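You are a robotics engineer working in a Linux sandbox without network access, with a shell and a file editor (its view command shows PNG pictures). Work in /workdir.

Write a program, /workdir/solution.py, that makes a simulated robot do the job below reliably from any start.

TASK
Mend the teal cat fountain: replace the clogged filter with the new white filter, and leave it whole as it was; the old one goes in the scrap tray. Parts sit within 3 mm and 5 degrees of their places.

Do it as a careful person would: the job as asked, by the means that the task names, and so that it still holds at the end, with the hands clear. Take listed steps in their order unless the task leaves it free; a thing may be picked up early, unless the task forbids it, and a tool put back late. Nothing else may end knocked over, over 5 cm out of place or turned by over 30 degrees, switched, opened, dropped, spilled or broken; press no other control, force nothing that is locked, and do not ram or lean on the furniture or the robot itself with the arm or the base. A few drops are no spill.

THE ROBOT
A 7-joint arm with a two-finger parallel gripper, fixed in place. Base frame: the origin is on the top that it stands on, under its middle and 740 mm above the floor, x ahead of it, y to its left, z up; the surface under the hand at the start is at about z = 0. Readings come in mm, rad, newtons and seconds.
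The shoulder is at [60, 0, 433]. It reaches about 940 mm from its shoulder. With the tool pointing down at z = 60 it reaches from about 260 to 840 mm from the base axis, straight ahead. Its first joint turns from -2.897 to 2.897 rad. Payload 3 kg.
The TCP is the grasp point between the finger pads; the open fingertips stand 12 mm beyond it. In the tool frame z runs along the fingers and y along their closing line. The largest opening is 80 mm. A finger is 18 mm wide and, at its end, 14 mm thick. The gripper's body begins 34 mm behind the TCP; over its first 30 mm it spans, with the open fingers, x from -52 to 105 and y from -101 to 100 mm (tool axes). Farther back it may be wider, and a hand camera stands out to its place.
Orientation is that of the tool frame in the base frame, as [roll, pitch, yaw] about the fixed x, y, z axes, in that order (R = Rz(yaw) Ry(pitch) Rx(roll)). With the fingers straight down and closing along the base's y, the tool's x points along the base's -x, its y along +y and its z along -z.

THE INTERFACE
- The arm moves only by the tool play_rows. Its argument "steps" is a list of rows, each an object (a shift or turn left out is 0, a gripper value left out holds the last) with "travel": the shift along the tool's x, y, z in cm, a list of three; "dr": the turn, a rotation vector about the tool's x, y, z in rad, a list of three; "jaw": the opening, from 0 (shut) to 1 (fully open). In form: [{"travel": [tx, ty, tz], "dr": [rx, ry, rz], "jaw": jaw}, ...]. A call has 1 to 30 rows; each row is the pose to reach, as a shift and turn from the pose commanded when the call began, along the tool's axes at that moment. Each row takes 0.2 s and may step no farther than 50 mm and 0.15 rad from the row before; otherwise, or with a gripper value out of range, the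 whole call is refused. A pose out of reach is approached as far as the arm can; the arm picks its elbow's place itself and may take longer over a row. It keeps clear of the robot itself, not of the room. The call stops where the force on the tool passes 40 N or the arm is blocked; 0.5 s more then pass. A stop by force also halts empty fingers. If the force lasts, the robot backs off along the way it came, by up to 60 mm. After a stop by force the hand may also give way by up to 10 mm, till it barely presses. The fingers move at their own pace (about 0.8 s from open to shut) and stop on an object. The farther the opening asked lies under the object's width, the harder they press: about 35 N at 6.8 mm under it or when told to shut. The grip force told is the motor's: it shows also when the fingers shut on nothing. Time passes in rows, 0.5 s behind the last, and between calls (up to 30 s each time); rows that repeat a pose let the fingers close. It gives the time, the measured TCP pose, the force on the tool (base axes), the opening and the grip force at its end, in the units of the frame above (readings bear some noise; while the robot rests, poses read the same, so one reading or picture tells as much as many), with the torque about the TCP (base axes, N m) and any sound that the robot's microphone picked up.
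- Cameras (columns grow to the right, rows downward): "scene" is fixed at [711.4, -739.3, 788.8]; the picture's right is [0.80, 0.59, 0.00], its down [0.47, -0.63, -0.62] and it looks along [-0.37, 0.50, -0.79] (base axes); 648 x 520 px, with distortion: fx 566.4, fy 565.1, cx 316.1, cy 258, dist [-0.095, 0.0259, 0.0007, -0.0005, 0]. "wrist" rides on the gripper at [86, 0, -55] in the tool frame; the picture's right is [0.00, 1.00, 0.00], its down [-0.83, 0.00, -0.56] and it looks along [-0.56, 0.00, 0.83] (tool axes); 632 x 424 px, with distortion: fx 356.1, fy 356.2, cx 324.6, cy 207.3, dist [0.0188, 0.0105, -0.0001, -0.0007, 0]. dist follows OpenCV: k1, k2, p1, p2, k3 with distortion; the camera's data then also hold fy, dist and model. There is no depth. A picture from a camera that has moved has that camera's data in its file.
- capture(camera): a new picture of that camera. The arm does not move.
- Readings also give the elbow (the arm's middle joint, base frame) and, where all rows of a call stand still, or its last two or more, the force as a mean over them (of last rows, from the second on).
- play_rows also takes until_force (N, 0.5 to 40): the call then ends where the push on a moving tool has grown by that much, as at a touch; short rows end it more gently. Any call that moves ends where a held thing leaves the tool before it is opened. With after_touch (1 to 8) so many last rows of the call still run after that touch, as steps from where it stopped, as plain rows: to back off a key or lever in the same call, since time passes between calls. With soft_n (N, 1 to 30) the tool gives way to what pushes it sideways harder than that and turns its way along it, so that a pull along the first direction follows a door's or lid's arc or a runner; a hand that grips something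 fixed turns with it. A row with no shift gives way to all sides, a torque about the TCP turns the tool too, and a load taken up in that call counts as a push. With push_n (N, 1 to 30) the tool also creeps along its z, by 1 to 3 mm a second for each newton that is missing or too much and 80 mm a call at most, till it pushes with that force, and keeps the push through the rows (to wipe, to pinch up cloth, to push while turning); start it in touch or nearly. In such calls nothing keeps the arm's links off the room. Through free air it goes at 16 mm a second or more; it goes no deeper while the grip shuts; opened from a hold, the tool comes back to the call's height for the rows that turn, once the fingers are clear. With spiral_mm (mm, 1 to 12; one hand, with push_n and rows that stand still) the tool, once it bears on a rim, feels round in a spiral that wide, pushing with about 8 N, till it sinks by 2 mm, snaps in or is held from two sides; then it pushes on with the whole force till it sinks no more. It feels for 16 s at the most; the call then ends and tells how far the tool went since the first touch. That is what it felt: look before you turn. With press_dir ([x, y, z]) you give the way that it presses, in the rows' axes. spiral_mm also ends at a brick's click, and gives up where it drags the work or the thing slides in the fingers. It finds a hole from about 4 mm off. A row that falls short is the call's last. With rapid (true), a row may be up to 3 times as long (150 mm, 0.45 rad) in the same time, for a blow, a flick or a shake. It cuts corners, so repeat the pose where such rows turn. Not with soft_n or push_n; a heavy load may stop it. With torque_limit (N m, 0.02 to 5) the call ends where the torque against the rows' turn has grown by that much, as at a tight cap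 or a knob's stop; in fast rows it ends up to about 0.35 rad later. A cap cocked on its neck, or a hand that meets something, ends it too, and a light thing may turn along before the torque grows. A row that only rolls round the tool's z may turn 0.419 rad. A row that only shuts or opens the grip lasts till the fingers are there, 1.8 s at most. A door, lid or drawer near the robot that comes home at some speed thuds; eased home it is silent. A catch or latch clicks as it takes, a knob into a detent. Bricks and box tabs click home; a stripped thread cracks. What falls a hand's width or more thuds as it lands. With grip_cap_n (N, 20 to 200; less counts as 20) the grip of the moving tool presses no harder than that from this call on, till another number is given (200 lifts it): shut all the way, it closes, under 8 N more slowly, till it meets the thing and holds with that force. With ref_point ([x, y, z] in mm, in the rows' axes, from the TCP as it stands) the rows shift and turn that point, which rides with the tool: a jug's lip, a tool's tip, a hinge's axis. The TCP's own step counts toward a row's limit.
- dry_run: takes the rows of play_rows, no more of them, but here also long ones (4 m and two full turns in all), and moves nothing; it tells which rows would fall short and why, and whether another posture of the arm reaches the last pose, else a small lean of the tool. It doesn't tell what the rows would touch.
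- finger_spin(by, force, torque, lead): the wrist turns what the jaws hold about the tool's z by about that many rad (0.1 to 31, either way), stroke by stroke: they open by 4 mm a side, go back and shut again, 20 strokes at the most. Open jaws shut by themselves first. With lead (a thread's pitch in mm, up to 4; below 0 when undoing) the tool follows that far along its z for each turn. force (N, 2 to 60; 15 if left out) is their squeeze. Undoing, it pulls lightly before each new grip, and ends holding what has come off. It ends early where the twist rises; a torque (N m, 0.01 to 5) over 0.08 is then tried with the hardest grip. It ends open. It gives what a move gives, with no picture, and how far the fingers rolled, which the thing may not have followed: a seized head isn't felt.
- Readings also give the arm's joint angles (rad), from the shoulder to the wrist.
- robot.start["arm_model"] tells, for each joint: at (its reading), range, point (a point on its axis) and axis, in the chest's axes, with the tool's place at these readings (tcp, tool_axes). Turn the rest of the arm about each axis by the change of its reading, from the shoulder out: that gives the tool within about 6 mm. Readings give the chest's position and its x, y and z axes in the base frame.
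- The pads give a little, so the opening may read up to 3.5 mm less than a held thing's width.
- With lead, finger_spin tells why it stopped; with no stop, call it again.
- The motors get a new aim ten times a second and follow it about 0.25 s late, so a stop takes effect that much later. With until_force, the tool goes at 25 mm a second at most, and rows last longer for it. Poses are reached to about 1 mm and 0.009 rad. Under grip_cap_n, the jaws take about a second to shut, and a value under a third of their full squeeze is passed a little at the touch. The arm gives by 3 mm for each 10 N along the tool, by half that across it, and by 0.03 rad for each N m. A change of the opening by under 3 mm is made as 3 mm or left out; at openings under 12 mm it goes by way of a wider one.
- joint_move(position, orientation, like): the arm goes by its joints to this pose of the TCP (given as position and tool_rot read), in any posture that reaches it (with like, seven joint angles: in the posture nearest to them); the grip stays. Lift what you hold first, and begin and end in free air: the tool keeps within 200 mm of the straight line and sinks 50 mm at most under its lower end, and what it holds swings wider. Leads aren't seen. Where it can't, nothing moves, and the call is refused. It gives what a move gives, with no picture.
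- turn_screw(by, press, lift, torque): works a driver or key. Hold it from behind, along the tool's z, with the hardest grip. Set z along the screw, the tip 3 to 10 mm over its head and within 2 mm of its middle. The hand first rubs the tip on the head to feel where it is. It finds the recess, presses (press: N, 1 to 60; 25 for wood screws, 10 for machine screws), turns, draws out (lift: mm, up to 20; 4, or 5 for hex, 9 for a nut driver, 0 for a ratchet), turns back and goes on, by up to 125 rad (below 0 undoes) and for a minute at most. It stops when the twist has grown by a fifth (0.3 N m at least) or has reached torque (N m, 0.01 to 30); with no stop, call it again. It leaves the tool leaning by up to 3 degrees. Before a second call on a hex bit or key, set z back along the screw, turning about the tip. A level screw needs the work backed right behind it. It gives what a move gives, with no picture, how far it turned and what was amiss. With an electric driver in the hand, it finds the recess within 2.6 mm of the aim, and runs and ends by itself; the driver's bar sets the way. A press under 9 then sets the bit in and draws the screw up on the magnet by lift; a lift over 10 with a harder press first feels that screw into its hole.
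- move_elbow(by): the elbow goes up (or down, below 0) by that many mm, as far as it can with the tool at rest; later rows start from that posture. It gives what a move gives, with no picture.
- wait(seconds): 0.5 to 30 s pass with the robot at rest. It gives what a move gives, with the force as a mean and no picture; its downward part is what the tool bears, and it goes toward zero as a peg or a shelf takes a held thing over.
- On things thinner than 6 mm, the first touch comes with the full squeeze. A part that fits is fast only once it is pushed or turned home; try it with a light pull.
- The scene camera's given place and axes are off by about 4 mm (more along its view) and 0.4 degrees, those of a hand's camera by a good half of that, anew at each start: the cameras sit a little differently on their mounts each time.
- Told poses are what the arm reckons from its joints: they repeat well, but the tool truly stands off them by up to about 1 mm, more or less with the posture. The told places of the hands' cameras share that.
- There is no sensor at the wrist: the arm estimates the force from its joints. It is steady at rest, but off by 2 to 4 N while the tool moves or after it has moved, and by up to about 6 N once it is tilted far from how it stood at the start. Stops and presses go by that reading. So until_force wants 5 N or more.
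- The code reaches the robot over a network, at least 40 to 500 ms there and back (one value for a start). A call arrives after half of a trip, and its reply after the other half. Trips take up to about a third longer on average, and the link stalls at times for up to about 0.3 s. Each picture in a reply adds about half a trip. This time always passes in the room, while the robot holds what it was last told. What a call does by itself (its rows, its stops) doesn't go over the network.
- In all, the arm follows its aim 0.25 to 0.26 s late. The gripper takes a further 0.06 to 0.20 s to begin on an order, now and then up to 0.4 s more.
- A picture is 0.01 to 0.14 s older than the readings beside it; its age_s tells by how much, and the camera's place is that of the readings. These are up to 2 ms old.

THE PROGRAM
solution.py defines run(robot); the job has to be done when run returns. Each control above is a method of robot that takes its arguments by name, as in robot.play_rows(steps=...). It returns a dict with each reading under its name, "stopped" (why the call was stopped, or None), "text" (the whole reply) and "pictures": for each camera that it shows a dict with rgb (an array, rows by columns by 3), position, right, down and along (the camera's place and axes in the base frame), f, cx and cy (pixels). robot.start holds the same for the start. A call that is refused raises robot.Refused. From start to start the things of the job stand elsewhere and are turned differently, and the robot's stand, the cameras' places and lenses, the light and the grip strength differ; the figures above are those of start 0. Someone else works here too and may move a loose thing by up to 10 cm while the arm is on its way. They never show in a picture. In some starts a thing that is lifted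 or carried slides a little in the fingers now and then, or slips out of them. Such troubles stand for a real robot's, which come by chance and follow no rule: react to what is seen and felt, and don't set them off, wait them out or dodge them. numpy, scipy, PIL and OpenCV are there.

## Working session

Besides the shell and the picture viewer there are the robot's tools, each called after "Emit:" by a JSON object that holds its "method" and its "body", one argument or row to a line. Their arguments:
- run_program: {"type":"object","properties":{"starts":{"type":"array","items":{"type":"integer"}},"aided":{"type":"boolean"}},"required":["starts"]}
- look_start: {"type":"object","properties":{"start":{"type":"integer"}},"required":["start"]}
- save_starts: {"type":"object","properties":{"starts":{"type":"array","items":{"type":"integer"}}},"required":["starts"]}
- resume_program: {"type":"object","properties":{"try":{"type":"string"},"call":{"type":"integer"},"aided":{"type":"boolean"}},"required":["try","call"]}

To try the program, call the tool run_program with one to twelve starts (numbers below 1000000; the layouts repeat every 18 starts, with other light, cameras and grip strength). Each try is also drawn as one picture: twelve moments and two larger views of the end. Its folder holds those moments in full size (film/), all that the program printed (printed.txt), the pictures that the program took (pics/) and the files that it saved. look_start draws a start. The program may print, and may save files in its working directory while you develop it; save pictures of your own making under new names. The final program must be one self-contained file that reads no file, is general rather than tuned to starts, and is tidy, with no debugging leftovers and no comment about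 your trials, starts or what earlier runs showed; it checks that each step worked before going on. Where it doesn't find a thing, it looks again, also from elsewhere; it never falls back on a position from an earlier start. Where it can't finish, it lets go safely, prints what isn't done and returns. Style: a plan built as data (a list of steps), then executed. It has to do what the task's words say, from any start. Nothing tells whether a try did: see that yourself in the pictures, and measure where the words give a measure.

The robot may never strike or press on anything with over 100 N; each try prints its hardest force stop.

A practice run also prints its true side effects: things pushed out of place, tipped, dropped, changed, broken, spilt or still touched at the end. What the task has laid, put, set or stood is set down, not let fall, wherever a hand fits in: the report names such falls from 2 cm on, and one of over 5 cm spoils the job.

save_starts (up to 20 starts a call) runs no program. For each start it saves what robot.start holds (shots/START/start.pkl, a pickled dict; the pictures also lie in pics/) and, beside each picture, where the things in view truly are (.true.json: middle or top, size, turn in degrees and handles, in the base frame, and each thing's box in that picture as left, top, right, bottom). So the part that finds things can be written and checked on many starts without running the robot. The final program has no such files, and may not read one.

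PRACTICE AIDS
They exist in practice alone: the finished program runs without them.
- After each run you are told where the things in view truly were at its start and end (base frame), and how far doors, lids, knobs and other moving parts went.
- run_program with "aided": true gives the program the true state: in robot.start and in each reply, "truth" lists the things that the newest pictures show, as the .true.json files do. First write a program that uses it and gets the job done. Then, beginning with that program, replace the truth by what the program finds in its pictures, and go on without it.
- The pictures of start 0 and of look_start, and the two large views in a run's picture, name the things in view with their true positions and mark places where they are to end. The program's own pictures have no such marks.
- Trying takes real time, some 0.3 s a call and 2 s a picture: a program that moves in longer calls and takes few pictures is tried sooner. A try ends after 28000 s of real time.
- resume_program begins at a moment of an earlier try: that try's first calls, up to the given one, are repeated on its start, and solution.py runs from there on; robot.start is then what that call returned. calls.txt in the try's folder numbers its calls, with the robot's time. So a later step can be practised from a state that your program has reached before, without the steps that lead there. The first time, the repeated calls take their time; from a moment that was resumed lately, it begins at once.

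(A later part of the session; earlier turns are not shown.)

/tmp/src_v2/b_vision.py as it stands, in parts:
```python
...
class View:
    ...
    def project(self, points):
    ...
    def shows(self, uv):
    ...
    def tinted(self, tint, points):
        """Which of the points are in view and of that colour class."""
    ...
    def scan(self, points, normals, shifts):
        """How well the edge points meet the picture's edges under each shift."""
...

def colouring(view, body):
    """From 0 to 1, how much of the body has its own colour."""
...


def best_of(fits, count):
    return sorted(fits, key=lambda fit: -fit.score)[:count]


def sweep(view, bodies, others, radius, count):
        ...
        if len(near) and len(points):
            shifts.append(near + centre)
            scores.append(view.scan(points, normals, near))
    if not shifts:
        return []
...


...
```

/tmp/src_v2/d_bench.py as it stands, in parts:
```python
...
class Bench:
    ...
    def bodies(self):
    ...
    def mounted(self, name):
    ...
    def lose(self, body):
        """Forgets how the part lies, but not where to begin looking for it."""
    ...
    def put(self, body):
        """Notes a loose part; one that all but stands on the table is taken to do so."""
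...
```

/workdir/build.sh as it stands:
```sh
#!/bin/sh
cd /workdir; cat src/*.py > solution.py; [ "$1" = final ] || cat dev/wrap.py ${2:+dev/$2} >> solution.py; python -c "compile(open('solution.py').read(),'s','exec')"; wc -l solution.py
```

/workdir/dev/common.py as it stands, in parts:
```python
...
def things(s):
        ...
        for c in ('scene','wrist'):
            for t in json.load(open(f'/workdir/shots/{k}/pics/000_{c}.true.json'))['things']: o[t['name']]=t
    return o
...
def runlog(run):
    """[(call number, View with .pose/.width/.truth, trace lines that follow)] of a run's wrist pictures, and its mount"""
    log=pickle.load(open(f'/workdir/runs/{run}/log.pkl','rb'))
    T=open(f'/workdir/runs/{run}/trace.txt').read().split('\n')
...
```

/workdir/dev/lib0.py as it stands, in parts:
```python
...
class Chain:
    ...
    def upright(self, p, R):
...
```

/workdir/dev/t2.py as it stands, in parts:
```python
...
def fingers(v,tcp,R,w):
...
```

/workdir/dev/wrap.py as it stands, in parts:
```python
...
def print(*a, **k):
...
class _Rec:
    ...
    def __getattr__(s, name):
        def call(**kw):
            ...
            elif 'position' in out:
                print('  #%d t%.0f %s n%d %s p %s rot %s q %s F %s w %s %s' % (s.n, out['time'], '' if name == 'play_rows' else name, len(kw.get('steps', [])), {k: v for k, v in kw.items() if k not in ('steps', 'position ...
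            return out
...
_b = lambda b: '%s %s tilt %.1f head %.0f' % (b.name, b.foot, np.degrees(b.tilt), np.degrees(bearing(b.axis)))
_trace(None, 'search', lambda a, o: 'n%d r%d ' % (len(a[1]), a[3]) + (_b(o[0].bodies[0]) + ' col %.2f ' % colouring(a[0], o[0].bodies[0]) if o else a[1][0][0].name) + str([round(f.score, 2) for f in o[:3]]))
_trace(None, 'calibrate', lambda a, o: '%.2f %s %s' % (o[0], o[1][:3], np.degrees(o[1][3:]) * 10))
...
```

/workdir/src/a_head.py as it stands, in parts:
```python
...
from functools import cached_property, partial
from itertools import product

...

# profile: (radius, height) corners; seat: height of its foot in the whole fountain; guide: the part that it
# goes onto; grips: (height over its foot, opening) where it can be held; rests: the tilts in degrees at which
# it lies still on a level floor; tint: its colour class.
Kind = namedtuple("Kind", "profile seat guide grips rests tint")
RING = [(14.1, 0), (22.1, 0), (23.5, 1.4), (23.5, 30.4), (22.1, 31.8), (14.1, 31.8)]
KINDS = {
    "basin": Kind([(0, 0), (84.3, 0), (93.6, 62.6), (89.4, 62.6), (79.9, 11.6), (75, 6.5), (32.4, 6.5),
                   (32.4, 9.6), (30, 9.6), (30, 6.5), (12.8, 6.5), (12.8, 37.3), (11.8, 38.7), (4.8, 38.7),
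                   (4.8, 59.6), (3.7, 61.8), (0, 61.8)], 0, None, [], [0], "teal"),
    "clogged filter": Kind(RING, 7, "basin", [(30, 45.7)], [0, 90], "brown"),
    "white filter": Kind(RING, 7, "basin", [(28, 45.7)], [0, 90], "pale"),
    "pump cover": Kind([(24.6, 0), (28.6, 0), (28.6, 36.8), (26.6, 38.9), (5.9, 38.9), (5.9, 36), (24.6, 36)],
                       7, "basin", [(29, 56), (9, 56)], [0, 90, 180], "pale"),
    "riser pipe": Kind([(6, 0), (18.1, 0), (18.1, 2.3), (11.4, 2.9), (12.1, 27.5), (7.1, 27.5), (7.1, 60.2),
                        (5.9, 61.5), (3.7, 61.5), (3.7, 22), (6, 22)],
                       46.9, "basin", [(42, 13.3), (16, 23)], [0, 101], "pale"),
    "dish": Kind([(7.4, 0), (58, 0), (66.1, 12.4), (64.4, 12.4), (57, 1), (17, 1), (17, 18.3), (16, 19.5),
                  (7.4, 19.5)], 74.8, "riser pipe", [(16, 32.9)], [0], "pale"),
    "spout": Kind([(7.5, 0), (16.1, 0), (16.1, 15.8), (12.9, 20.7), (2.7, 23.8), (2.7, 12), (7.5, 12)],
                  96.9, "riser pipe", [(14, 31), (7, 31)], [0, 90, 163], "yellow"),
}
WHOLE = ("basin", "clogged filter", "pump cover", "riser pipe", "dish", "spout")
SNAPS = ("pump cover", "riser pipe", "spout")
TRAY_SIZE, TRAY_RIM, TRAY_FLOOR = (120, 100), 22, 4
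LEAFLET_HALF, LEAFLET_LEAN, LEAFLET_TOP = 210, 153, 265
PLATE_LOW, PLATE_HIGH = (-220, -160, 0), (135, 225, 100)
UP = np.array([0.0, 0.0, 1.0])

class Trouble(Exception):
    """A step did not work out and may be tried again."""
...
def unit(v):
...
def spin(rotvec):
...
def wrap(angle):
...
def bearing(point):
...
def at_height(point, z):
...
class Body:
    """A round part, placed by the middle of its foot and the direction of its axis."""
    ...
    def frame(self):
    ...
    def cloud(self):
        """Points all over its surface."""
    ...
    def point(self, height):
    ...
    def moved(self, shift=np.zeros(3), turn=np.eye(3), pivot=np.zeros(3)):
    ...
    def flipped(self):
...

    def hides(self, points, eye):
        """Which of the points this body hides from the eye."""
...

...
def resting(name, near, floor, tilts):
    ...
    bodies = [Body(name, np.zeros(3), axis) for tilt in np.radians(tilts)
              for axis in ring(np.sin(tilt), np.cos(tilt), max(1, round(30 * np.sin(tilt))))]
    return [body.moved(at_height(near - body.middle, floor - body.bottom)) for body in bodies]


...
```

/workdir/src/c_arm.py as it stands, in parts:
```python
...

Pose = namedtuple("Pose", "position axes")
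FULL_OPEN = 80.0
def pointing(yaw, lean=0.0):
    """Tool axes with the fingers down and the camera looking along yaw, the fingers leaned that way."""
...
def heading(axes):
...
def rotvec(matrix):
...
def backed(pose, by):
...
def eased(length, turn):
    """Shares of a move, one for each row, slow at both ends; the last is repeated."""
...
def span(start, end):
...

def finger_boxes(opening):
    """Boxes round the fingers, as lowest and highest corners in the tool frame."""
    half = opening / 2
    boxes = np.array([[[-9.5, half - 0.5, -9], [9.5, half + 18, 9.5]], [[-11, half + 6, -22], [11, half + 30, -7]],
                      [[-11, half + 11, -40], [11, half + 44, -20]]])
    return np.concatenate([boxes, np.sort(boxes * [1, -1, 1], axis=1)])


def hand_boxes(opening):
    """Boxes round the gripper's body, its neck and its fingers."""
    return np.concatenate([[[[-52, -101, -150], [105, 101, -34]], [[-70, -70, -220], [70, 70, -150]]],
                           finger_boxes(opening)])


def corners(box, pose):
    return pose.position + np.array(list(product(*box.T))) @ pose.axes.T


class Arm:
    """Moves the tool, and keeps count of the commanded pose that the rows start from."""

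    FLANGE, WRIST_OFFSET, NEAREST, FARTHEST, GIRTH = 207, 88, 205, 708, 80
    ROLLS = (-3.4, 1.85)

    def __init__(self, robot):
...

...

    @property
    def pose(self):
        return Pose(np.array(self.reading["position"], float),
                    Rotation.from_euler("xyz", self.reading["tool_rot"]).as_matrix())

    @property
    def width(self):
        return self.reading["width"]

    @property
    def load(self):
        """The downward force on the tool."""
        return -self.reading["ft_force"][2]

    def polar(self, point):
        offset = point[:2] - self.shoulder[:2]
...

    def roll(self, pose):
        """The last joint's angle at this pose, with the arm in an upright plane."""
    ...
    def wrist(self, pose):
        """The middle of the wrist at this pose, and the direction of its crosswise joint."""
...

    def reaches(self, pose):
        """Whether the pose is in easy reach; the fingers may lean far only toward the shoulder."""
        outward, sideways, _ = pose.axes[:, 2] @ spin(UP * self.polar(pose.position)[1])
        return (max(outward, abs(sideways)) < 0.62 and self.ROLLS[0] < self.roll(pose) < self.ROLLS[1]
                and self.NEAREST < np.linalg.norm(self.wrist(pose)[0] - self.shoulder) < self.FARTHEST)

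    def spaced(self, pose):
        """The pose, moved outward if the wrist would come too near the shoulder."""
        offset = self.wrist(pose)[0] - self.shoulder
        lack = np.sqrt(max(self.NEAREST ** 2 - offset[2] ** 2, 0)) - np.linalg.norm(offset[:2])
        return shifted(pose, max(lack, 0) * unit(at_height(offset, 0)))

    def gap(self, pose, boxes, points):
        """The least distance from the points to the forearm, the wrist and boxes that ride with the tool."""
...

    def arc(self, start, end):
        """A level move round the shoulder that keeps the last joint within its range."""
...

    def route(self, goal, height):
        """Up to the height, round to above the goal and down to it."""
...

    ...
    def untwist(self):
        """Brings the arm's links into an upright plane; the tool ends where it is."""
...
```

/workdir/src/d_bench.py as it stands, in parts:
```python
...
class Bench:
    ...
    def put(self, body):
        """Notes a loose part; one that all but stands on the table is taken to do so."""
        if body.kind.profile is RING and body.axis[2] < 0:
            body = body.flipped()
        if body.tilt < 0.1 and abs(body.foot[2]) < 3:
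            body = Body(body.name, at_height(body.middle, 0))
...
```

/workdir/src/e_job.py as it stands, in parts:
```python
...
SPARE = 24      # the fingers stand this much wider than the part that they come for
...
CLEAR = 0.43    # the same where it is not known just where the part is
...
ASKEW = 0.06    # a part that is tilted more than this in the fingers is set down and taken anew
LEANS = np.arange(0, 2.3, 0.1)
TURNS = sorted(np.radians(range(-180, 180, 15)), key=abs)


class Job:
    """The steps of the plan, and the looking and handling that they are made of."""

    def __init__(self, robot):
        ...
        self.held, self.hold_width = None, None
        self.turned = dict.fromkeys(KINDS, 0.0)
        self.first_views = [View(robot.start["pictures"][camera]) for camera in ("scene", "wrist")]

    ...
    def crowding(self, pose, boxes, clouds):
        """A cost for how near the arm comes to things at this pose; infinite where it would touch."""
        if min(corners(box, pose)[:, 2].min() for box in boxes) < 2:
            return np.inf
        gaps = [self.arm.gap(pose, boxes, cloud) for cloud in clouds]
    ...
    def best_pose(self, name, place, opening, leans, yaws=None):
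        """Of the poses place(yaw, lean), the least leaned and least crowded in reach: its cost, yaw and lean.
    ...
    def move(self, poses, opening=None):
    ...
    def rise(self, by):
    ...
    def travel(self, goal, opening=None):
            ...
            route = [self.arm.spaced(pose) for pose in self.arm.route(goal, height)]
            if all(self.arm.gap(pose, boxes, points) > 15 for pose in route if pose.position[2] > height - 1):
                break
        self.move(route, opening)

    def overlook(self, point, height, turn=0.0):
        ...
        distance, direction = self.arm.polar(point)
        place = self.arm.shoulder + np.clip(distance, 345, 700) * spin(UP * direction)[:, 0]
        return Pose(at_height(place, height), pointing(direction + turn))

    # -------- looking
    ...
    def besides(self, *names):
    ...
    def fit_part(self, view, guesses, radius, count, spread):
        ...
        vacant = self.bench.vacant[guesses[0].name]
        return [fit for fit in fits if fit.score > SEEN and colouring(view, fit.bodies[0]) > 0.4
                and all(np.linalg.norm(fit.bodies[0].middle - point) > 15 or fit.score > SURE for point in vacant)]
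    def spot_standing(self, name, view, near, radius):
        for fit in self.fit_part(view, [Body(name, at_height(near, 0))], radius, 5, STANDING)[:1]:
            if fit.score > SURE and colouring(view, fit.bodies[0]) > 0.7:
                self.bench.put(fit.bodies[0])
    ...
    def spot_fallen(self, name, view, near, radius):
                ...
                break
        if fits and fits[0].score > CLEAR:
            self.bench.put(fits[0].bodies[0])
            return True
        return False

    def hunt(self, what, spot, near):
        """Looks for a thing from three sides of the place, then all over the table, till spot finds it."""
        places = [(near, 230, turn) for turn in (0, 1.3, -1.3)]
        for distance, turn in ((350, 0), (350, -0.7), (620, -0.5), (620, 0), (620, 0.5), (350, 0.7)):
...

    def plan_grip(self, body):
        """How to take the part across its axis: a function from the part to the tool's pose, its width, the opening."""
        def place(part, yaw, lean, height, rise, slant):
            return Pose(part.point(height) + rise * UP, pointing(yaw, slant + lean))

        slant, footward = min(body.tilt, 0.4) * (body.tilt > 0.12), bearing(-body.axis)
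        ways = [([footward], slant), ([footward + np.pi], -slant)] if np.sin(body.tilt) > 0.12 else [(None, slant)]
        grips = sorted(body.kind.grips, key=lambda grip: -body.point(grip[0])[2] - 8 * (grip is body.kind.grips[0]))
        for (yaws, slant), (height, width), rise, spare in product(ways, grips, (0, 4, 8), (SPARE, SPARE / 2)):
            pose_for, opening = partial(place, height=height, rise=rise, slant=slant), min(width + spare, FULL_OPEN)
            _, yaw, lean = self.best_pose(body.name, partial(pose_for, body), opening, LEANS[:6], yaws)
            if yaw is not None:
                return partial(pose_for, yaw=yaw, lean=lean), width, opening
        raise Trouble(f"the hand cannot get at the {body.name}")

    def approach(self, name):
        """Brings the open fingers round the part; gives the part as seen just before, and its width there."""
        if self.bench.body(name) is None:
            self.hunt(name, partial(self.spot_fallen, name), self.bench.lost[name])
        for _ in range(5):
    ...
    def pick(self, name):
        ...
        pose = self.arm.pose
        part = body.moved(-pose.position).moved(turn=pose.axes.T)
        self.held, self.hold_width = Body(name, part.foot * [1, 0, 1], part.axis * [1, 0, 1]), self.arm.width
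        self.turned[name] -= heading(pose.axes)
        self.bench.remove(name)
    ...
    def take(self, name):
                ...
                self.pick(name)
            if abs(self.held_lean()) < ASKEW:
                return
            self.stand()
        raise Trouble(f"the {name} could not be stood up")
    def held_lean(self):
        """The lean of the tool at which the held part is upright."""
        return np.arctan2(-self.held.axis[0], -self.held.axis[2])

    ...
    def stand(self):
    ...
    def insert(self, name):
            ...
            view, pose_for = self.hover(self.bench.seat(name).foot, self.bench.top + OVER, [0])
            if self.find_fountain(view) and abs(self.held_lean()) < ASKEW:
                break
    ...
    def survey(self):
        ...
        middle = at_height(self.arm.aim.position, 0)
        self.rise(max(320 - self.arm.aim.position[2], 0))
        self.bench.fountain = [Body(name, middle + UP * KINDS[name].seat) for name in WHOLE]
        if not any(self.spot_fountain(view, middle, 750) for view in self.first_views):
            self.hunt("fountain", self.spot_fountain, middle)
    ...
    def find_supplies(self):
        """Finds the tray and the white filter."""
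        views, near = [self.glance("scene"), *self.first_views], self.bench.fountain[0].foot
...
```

```bash
cd /workdir && python - <<'E'
def sub(f,a,b):
    s=open(f).read(); assert s.count(a)==1,(f,a,s.count(a)); open(f,'w').write(s.replace(a,b))
def cut(f,a,b,new):
    s=open(f).read(); i=s.index(a); j=s.index(b,i); open(f,'w').write(s[:i]+new+s[j:])
A,B,C,D,J='src/a_head.py','src/b_vision.py','src/c_arm.py','src/d_bench.py','src/e_job.py'
cut(A,"# profile: (radius","WHOLE = ",'''# profile: (radius, height) corners; seat: height of its foot in the whole fountain; guide: the part that it
# goes onto; grips: (height over its foot, opening), first where it stands, then where it has fallen over;
# rests: the tilts in degrees at which it lies still on a level floor; tint: its colour class.
Kind = namedtuple("Kind", "profile seat guide grips rests tint")
RING = [(14.1, 0), (22.1, 0), (23.5, 1.4), (23.5, 30.4), (22.1, 31.8), (14.1, 31.8)]
RING_GRIPS = [(16, 45.7), (24, 45.7), (8, 45.7)]
KINDS = {
    "basin": Kind([(0, 0), (84.3, 0), (93.6, 62.6), (89.4, 62.6), (79.9, 11.6), (75, 6.5), (32.4, 6.5),
                   (32.4, 9.6), (30, 9.6), (30, 6.5), (12.8, 6.5), (12.8, 37.3), (11.8, 38.7), (4.8, 38.7),
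                   (4.8, 59.6), (3.7, 61.8), (0, 61.8)], 0, None, [], [0], "teal"),
    "clogged filter": Kind(RING, 7, "basin", [(30, 45.7), *RING_GRIPS], [0, 90], "brown"),
    "white filter": Kind(RING, 7, "basin", [(28, 45.7), *RING_GRIPS], [0, 90], "pale"),
    "pump cover": Kind([(24.6, 0), (28.6, 0), (28.6, 36.8), (26.6, 38.9), (5.9, 38.9), (5.9, 36), (24.6, 36)],
                       7, "basin", [(29, 56), (20, 56), (29, 56), (9, 56)], [0, 90, 180], "pale"),
    "riser pipe": Kind([(6, 0), (18.1, 0), (18.1, 2.3), (11.4, 2.9), (12.1, 27.5), (7.1, 27.5), (7.1, 60.2),
                        (5.9, 61.5), (3.7, 61.5), (3.7, 22), (6, 22)],
                       46.9, "basin", [(42, 13.3), (19, 23), (42, 13.3)], [0, 101], "pale"),
    "dish": Kind([(7.4, 0), (58, 0), (66.1, 12.4), (64.4, 12.4), (57, 1), (17, 1), (17, 18.3), (16, 19.5),
                  (7.4, 19.5)], 74.8, "riser pipe", [(16, 32.9), (16, 32.9)], [0], "pale"),
    "spout": Kind([(7.5, 0), (16.1, 0), (16.1, 15.8), (12.9, 20.7), (2.7, 23.8), (2.7, 12), (7.5, 12)],
                  96.9, "riser pipe", [(14, 31), (8, 31), (1, 31), (14, 31)], [0, 90, 178], "yellow"),
}
''')
sub(A,"PLATE_LOW, PLATE_HIGH = (-220, -160, 0), (135, 225, 100)\n","PLATE_LOW, PLATE_HIGH, POLE = (-220, -160, 0), (135, 225, 100), np.array([-180, 175, 0])\n")
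sub(A,'''    def hides(self, points, eye):''','''    def toward(self, direction):
        """A ring is the same from both ends: this gives it with its axis nearer to the direction."""
        return self.flipped() if self.kind.profile is RING and self.axis @ direction < 0 else self

    def hides(self, points, eye):''')
sub(A,"max(1, round(30 * np.sin(tilt)))","max(1, int(30 * np.sin(tilt)))")
# vision
cut(B,"def colouring(view, body):","def best_of",'''def colouring(view, body, others):
    """From 0 to 1, how much of the body is in plain view and has its own colour."""
    probes = 0.85 * body.cloud + 0.15 * body.middle
    plain = probes[view.shows(view.project(probes))]
    for other in others:
        plain = plain[~other.hides(plain, view.origin)]
    return view.tinted(body.kind.tint, plain).sum() / max(len(plain), 0.8 * len(probes))


''')
sub(B,'''            shifts.append(near + centre)
            scores.append(view.scan(points, normals, near))
''','''            share = view.tinted(first.kind.tint, first.cloud[::9] + (near + centre)[:, None]).mean(1)
            weight = np.minimum(2 * share, 1) * min(len(points) / 30, 1) if len(bodies) == 1 else 1
            shifts.append(near + centre)
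            scores.append(weight * view.scan(points, normals, near))
''')
# arm
cut(C,"def finger_boxes(opening):","def corners(",'''def finger_boxes(opening):
    """Boxes round the fingers, as lowest and highest corners in the tool frame."""
    boxes = np.array([[[-9.5, -0.5, 2], [9.5, 17, 12]], [[-9.5, -0.5, -8], [9.5, 20.5, 2]],
                      [[-10.5, 5, -15], [10.5, 23.5, -6]], [[-10.5, 9, -38], [10.5, 27, -15]]]) + [0, opening / 2, 0]
    return np.concatenate([boxes, np.sort(boxes * [1, -1, 1], axis=1)])


def hand_boxes(opening):
    """Boxes round the gripper's body, its camera, its neck and its fingers."""
    return np.concatenate([[[[-49, -101, -150], [49, 101, -35]], [[49, -50, -150], [96, 50, -47]],
                            [[96, -50, -150], [106, 50, -58]], [[-70, -70, -220], [70, 70, -150]]],
                           finger_boxes(opening)])


def lowest(boxes, pose):
    """The height of the lowest corner of boxes that ride with the tool."""
    return pose.position[2] + (boxes * pose.axes[2]).min(1).sum(1).min()


''')
cut(C,"    def reaches(self, pose):","    def spaced(",'''    def reaches(self, pose):
        """Whether the pose is in easy reach, with room left in the joints of the wrist."""
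        outward, sideways, down = pose.axes[:, 2] @ spin(UP * self.polar(pose.position)[1])
        offset = self.wrist(pose)[0] - self.shoulder
        distance = np.linalg.norm(offset)
        if not self.NEAREST < distance < self.FARTHEST:
            return False
        inner = np.arccos((self.FOREARM ** 2 + distance ** 2 - self.UPPER_ARM ** 2) / (2 * self.FOREARM * distance))
        bend = np.pi - np.arccos(offset[2] / distance) - inner - self.FOREARM_SKEW - np.arctan2(outward, -down)
        return bend > -0.4 and abs(sideways) < 0.62 and self.ROLLS[0] < self.roll(pose) < self.ROLLS[1]

''')
sub(C,"    ROLLS = (-3.4, 1.85)\n","    UPPER_ARM, FOREARM, FOREARM_SKEW, ROLLS = 326.6, 392.8, 0.21, (-3.4, 1.85)\n")
cut(C,"    def arc(self, start, end):","    def route(",'''    def round_pose(self, distance, direction, height, roll=0.0, tilt=np.zeros(3)):
        """The pose at that distance and direction from the shoulder; the tilt turns with the direction."""
        turn = spin(UP * direction)
        return Pose(at_height(self.shoulder + distance * turn[:, 0], height), turn @ spin(tilt) @ pointing(-roll))

    def arc(self, start, end):
        """A move round the shoulder that keeps the last joint within its range."""
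        def terms(pose):
            distance, direction = self.polar(pose.position)
            tilt = rotvec(pose.axes @ pointing(heading(pose.axes)).T) @ spin(UP * direction)
            return np.array([distance, direction, pose.position[2], self.roll(pose), *tilt])

        first, change = terms(start), terms(end) - terms(start)
        length = np.linalg.norm(change[:3] * [1, first[0] + max(change[0], 0), 1])
        shares = eased(length, abs(change[1] - change[3]) + np.linalg.norm(change[4:]))
        return [self.round_pose(*now[:4], now[4:]) for now in first + shares[:, None] * change]

''')
sub(C,'''    def polar(self, point):''','''    @property
    def twisted(self):
        """Whether the elbow has swung far to the side."""
        return abs(self.reading["joint angles"][2]) > 0.9

    @property
    def hooked(self):
        """Whether the forearm passes behind the pole of the robot's stand."""
        elbow = np.array(self.reading["elbow"])
        return self.pose.position[1] > POLE[1] and np.cross(self.pose.position - elbow, POLE - elbow)[2] < 0

    def polar(self, point):''')
# bench
sub(D,'''        if body.kind.profile is RING and body.axis[2] < 0:
            body = body.flipped()
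''','''        if body.axis[2] < -0.3:
            body = body.toward(UP)
''')
# job
sub(J,"LEANS = np.arange(0, 2.3, 0.1)\n","LEANS = np.arange(0, np.pi, 0.1)\n")
sub(J,'''        if min(corners(box, pose)[:, 2].min() for box in boxes) < 2:
''','''        if lowest(boxes, pose) < 0:
''')
sub(J,'''            if all(self.arm.gap(pose, boxes, points) > 15 for pose in route if pose.position[2] > height - 1):
                break
''','''            if all(min(self.arm.gap(pose, boxes, points), lowest(boxes, pose)) > 15
                   for pose in route if pose.position[2] > height - 1):
                break
''')
sub(J,'''        place = self.arm.shoulder + np.clip(distance, 345, 700) * spin(UP * direction)[:, 0]
        return Pose(at_height(place, height), pointing(direction + turn))
''','''        return self.arm.round_pose(np.clip(distance, 345, 700), direction, height, -turn)

    def straighten(self):
        """Brings the arm out from behind its stand's pole, or its elbow back from the side."""
        if self.arm.hooked:
            for place in ((450, 3.1, 450), (140, 3.1, 700), (140, 1.3, 700), (400, 1.3, 400)):
                self.move(self.arm.route(self.arm.round_pose(*place), max(place[2], self.arm.aim.position[2])))
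        elif self.arm.twisted:
            self.travel(self.overlook(self.arm.aim.position, 340))
            with suppress(Trouble):
                self.arm.untwist()
''')
sub(J,"colouring(view, fit.bodies[0]) > 0.4","colouring(view, fit.bodies[0], others) > 0.4")
sub(J,"colouring(view, fit.bodies[0]) > 0.7","colouring(view, fit.bodies[0], self.besides(name)) > 0.7")
sub(J,"places = [(near, 230, turn) for turn in (0, 1.3, -1.3)]","places = [(near, 230, turn) for turn in np.roll((0, 1.3, -1.3), next(self.hunts))]")
sub(J,"        self.turned = dict.fromkeys(KINDS, 0.0)\n","        self.turned, self.hunts = dict.fromkeys(KINDS, 0.0), cycle(range(3))\n")
sub(A,"from itertools import product","from itertools import cycle, product")
sub(J,'''        if fits and fits[0].score > CLEAR:
            self.bench.put(fits[0].bodies[0])
        else:
''','''        if fits and fits[0].score > CLEAR:
            self.bench.put(fits[0].bodies[0].toward(before.axis))
        else:
''')
cut(J,"    def plan_grip(self, body):","    def approach(",'''    def plan_grip(self, body):
        """How to take the part: a function from the part to the tool's pose, its width there, and the opening."""
        def place(part, yaw, lean, height, back, slant):
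            return backed(Pose(part.point(height), pointing(yaw, slant + lean)), back)

        options = [(cost + 100 * lean + 8 * rank - body.point(height)[2] + 10 * back + 3 * (SPARE - spare),
                    yaws, lean, partial(place, height=height, back=back, slant=slant), width, spare)
                   for cost, yaws, slant, grips in ways_to_take(body) for rank, (height, width) in enumerate(grips)
                   for lean, back, spare in product(LEANS[:10], (0, 3, 6, 9), (SPARE, 12, 6))]
        for _, yaws, lean, pose_for, width, spare in sorted(options, key=lambda option: option[0]):
            opening = min(width + spare, FULL_OPEN)
            _, yaw, lean = self.best_pose(body.name, partial(pose_for, body), opening, [lean], yaws)
            if yaw is not None:
                return partial(pose_for, yaw=yaw, lean=lean), width, opening
        if not self.bench.mounted(body.name):
            self.bench.lose(body)
        raise Trouble(f"the hand cannot get at the {body.name}")

''')
sub(J,'''class Job:
''','''def ways_to_take(body):
    """Cost, yaws, lean and grips of each way; the hand leans so as to turn a fallen part toward upright."""
    tilt, footward = body.tilt, bearing(-body.axis)
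    grips = body.kind.grips[:1] if tilt < 0.5 else body.kind.grips[1:]
    if np.sin(tilt) < 0.12:
        return [(0, None, 0.7 * (tilt > 1), grips)]
    ways = [(0, [footward], np.clip(tilt - 1.1, min(tilt, 0.4), 0.7), grips),
            (30, [footward + np.pi], -np.clip(tilt - 0.7, min(tilt, 0.4), 1.0), grips)]
    if np.sin(tilt) > 0.95:
        ways.append((200, [footward + np.pi / 2, footward - np.pi / 2], 0, [(body.height / 2, body.height - 1)]))
    return ways


class Job:
''')
sub(J,'''        if self.bench.body(name) is None:
            self.hunt(''','''        self.straighten()
        if self.bench.body(name) is None:
            self.hunt(''')
sub(J,'''        part = body.moved(-pose.position).moved(turn=pose.axes.T)
        self.held, self.hold_width = Body(name, part.foot * [1, 0, 1], part.axis * [1, 0, 1]), self.arm.width
''','''        self.held, self.hold_width = squared(body.moved(-pose.position).moved(turn=pose.axes.T)), self.arm.width
''')
sub(J,'''class Job:
''','''def squared(part):
    """A part in the tool frame as the closing pads leave it: midway between them, and square to them."""
    axis = unit(part.axis * ([0, 1, 0] if abs(part.axis[1]) > 0.7 else [1, 0, 1]))
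    return Body(part.name, part.middle * [1, 0, 1] - axis * part.height / 2, axis).toward([0.2, 0, -1])


class Job:
''')
sub(J,'''            if abs(self.held_lean()) < ASKEW:
                return
''','''            if self.held.tilt > np.pi - ASKEW:
                return
''')
sub(J,"and abs(self.held_lean()) < ASKEW:","and self.held.tilt > np.pi - ASKEW:")
sub(J,'''        """The lean of the tool at which the held part is upright."""
        return np.arctan2(-self.held.axis[0], -self.held.axis[2])''','''        """The lean of the tool at which the held part is most nearly upright; none if it is held by its ends."""
        return np.arctan2(-self.held.axis[0], -self.held.axis[2]) * (abs(self.held.axis[1]) < 0.7)''')
sub(J,'''        self.rise(max(320 - self.arm.aim.position[2], 0))
''','''        self.rise(max(320 - self.arm.aim.position[2], 0))
        self.straighten()
''')
sub('dev/wrap.py',"colouring(a[0], o[0].bodies[0])","colouring(a[0], o[0].bodies[0], a[2])")
E
cat > /tmp/t1.py <<'E'
from common import *
class R:
    start=pickle.load(open('/workdir/shots/5/start.pkl','rb'))
job=Job(R); arm=job.arm
# bend check against logged joints
for run in ('023_start26','023_start19','022_start0'):
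    for n,kw,o in pickle.load(open(f'/workdir/runs/{run}/log.pkl','rb'))[1::12]:
        if 'position' in o:
            pose=Pose(np.array(o['position']),Rotation.from_euler('xyz',o['tool_rot']).as_matrix())
            outward, sideways, down = pose.axes[:, 2] @ spin(UP * arm.polar(pose.position)[1]); off=arm.wrist(pose)[0]-arm.shoulder; d=np.linalg.norm(off)
            inner = np.arccos((arm.FOREARM ** 2 + d ** 2 - arm.UPPER_ARM ** 2) / (2 * arm.FOREARM * d))
            print('%.2f/%.2f%s'%(np.pi-np.arccos(off[2]/d)-inner-.21-np.arctan2(outward,-down),o['joint angles'][5],'' if arm.reaches(pose) else 'X'),end=' ')
a=Pose(np.array([500,100,50.]),pointing(3.3,.7)); b=Pose(np.array([450,-200,50.]),pointing(-.4,-.9)); P=arm.arc(a,b)
print(span(P[-1],b),span(P[0],a),max(span(x,y)[1] for x,y in zip(P,P[1:])),len(P),min(lowest(hand_boxes(30),p) for p in P))
for s in sorted(int(x) for x in os.listdir('/workdir/shots')):
    R.start=pickle.load(open(f'/workdir/shots/{s}/start.pkl','rb'))
    if Arm(R).hooked: print('hooked',s)
for lean,yaw in ((0.4,0),(0,0),(0,np.pi),(-.87,np.pi)):
    body=Body('white filter',[0,0,23.5],[-1,0,0]); pose=Pose(body.middle,pointing(yaw,lean))
    job.held=squared(body.moved(-pose.position).moved(turn=pose.axes.T)); print(lean,yaw,job.held_lean(),job.held.foot)
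E
PYTHONPATH=$PYTHONPATH:dev python /tmp/t1.py
```

```text
0.84/0.83 0.04/0.04 0.81/0.87 0.82/0.82 1.19/1.22 0.73/0.73 0.52/0.54 -0.50/-0.52X 0.04/0.04 0.56/0.56 0.00/0.00 0.62/0.72 0.86/0.87 -0.08/-0.08 0.13/0.13 0.48/0.48 0.49/0.50 0.54/0.56 0.48/0.50 0.52/0.54 0.75/0.75 -0.12/-0.12 -0.19/-0.19 -0.19/-0.19 0.54/0.54 0.07/0.07 0.64/0.65 0.68/0.68 -0.19/-0.19 -0.09/-0.09 (np.float64(2.842170943040401e-14), np.float64(2.8110726570265566e-16)) (np.float64(0.4806117899905376), np.float64(0.005491749118993062)) 0.1213006575498017 45 -9.130617598784369
hooked 25
0.4 0 -1.1707963267948966 [-14.64   0.     6.19]
0 0 -1.5707963267948966 [-15.9   0.    0. ]
0 3.141592653589793 -1.5707963267948966 [-15.9   0.    0. ]
-0.87 3.141592653589793 0.7007963267948967 [10.25  0.   12.15]
```

```bash
cd /workdir && ls && wc -l src/*.py && cat build.sh && ls dev
```

```text
build.sh
dev
pics
runs
shots
solution.py
src
start0
  210 src/a_head.py
  319 src/b_vision.py
  241 src/c_arm.py
   92 src/d_bench.py
  569 src/e_job.py
 1431 total
#!/bin/sh
cd /workdir; cat src/*.py > solution.py; [ "$1" = final ] || cat dev/wrap.py ${2:+dev/$2} >> solution.py; python -c "compile(open('solution.py').read(),'s','exec')"; wc -l solution.py
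ba.pkl
ba.py
common.py
ds8.py
e1.py
e2.py
e3.py
e4.py
e5.py
last.py
lay.py
lib0.py
m1.py
m2.py
mont.py
prof.py
sp1.py
sp2.py
sumr.py
t1.py
t2.py
t3.py
t4.py
t5.py
t6.py
v0.py
vis.py
wrap.py
x1.py
x2.py
x3.py
x4.py
x5.py
x6.py
yaws.py
```

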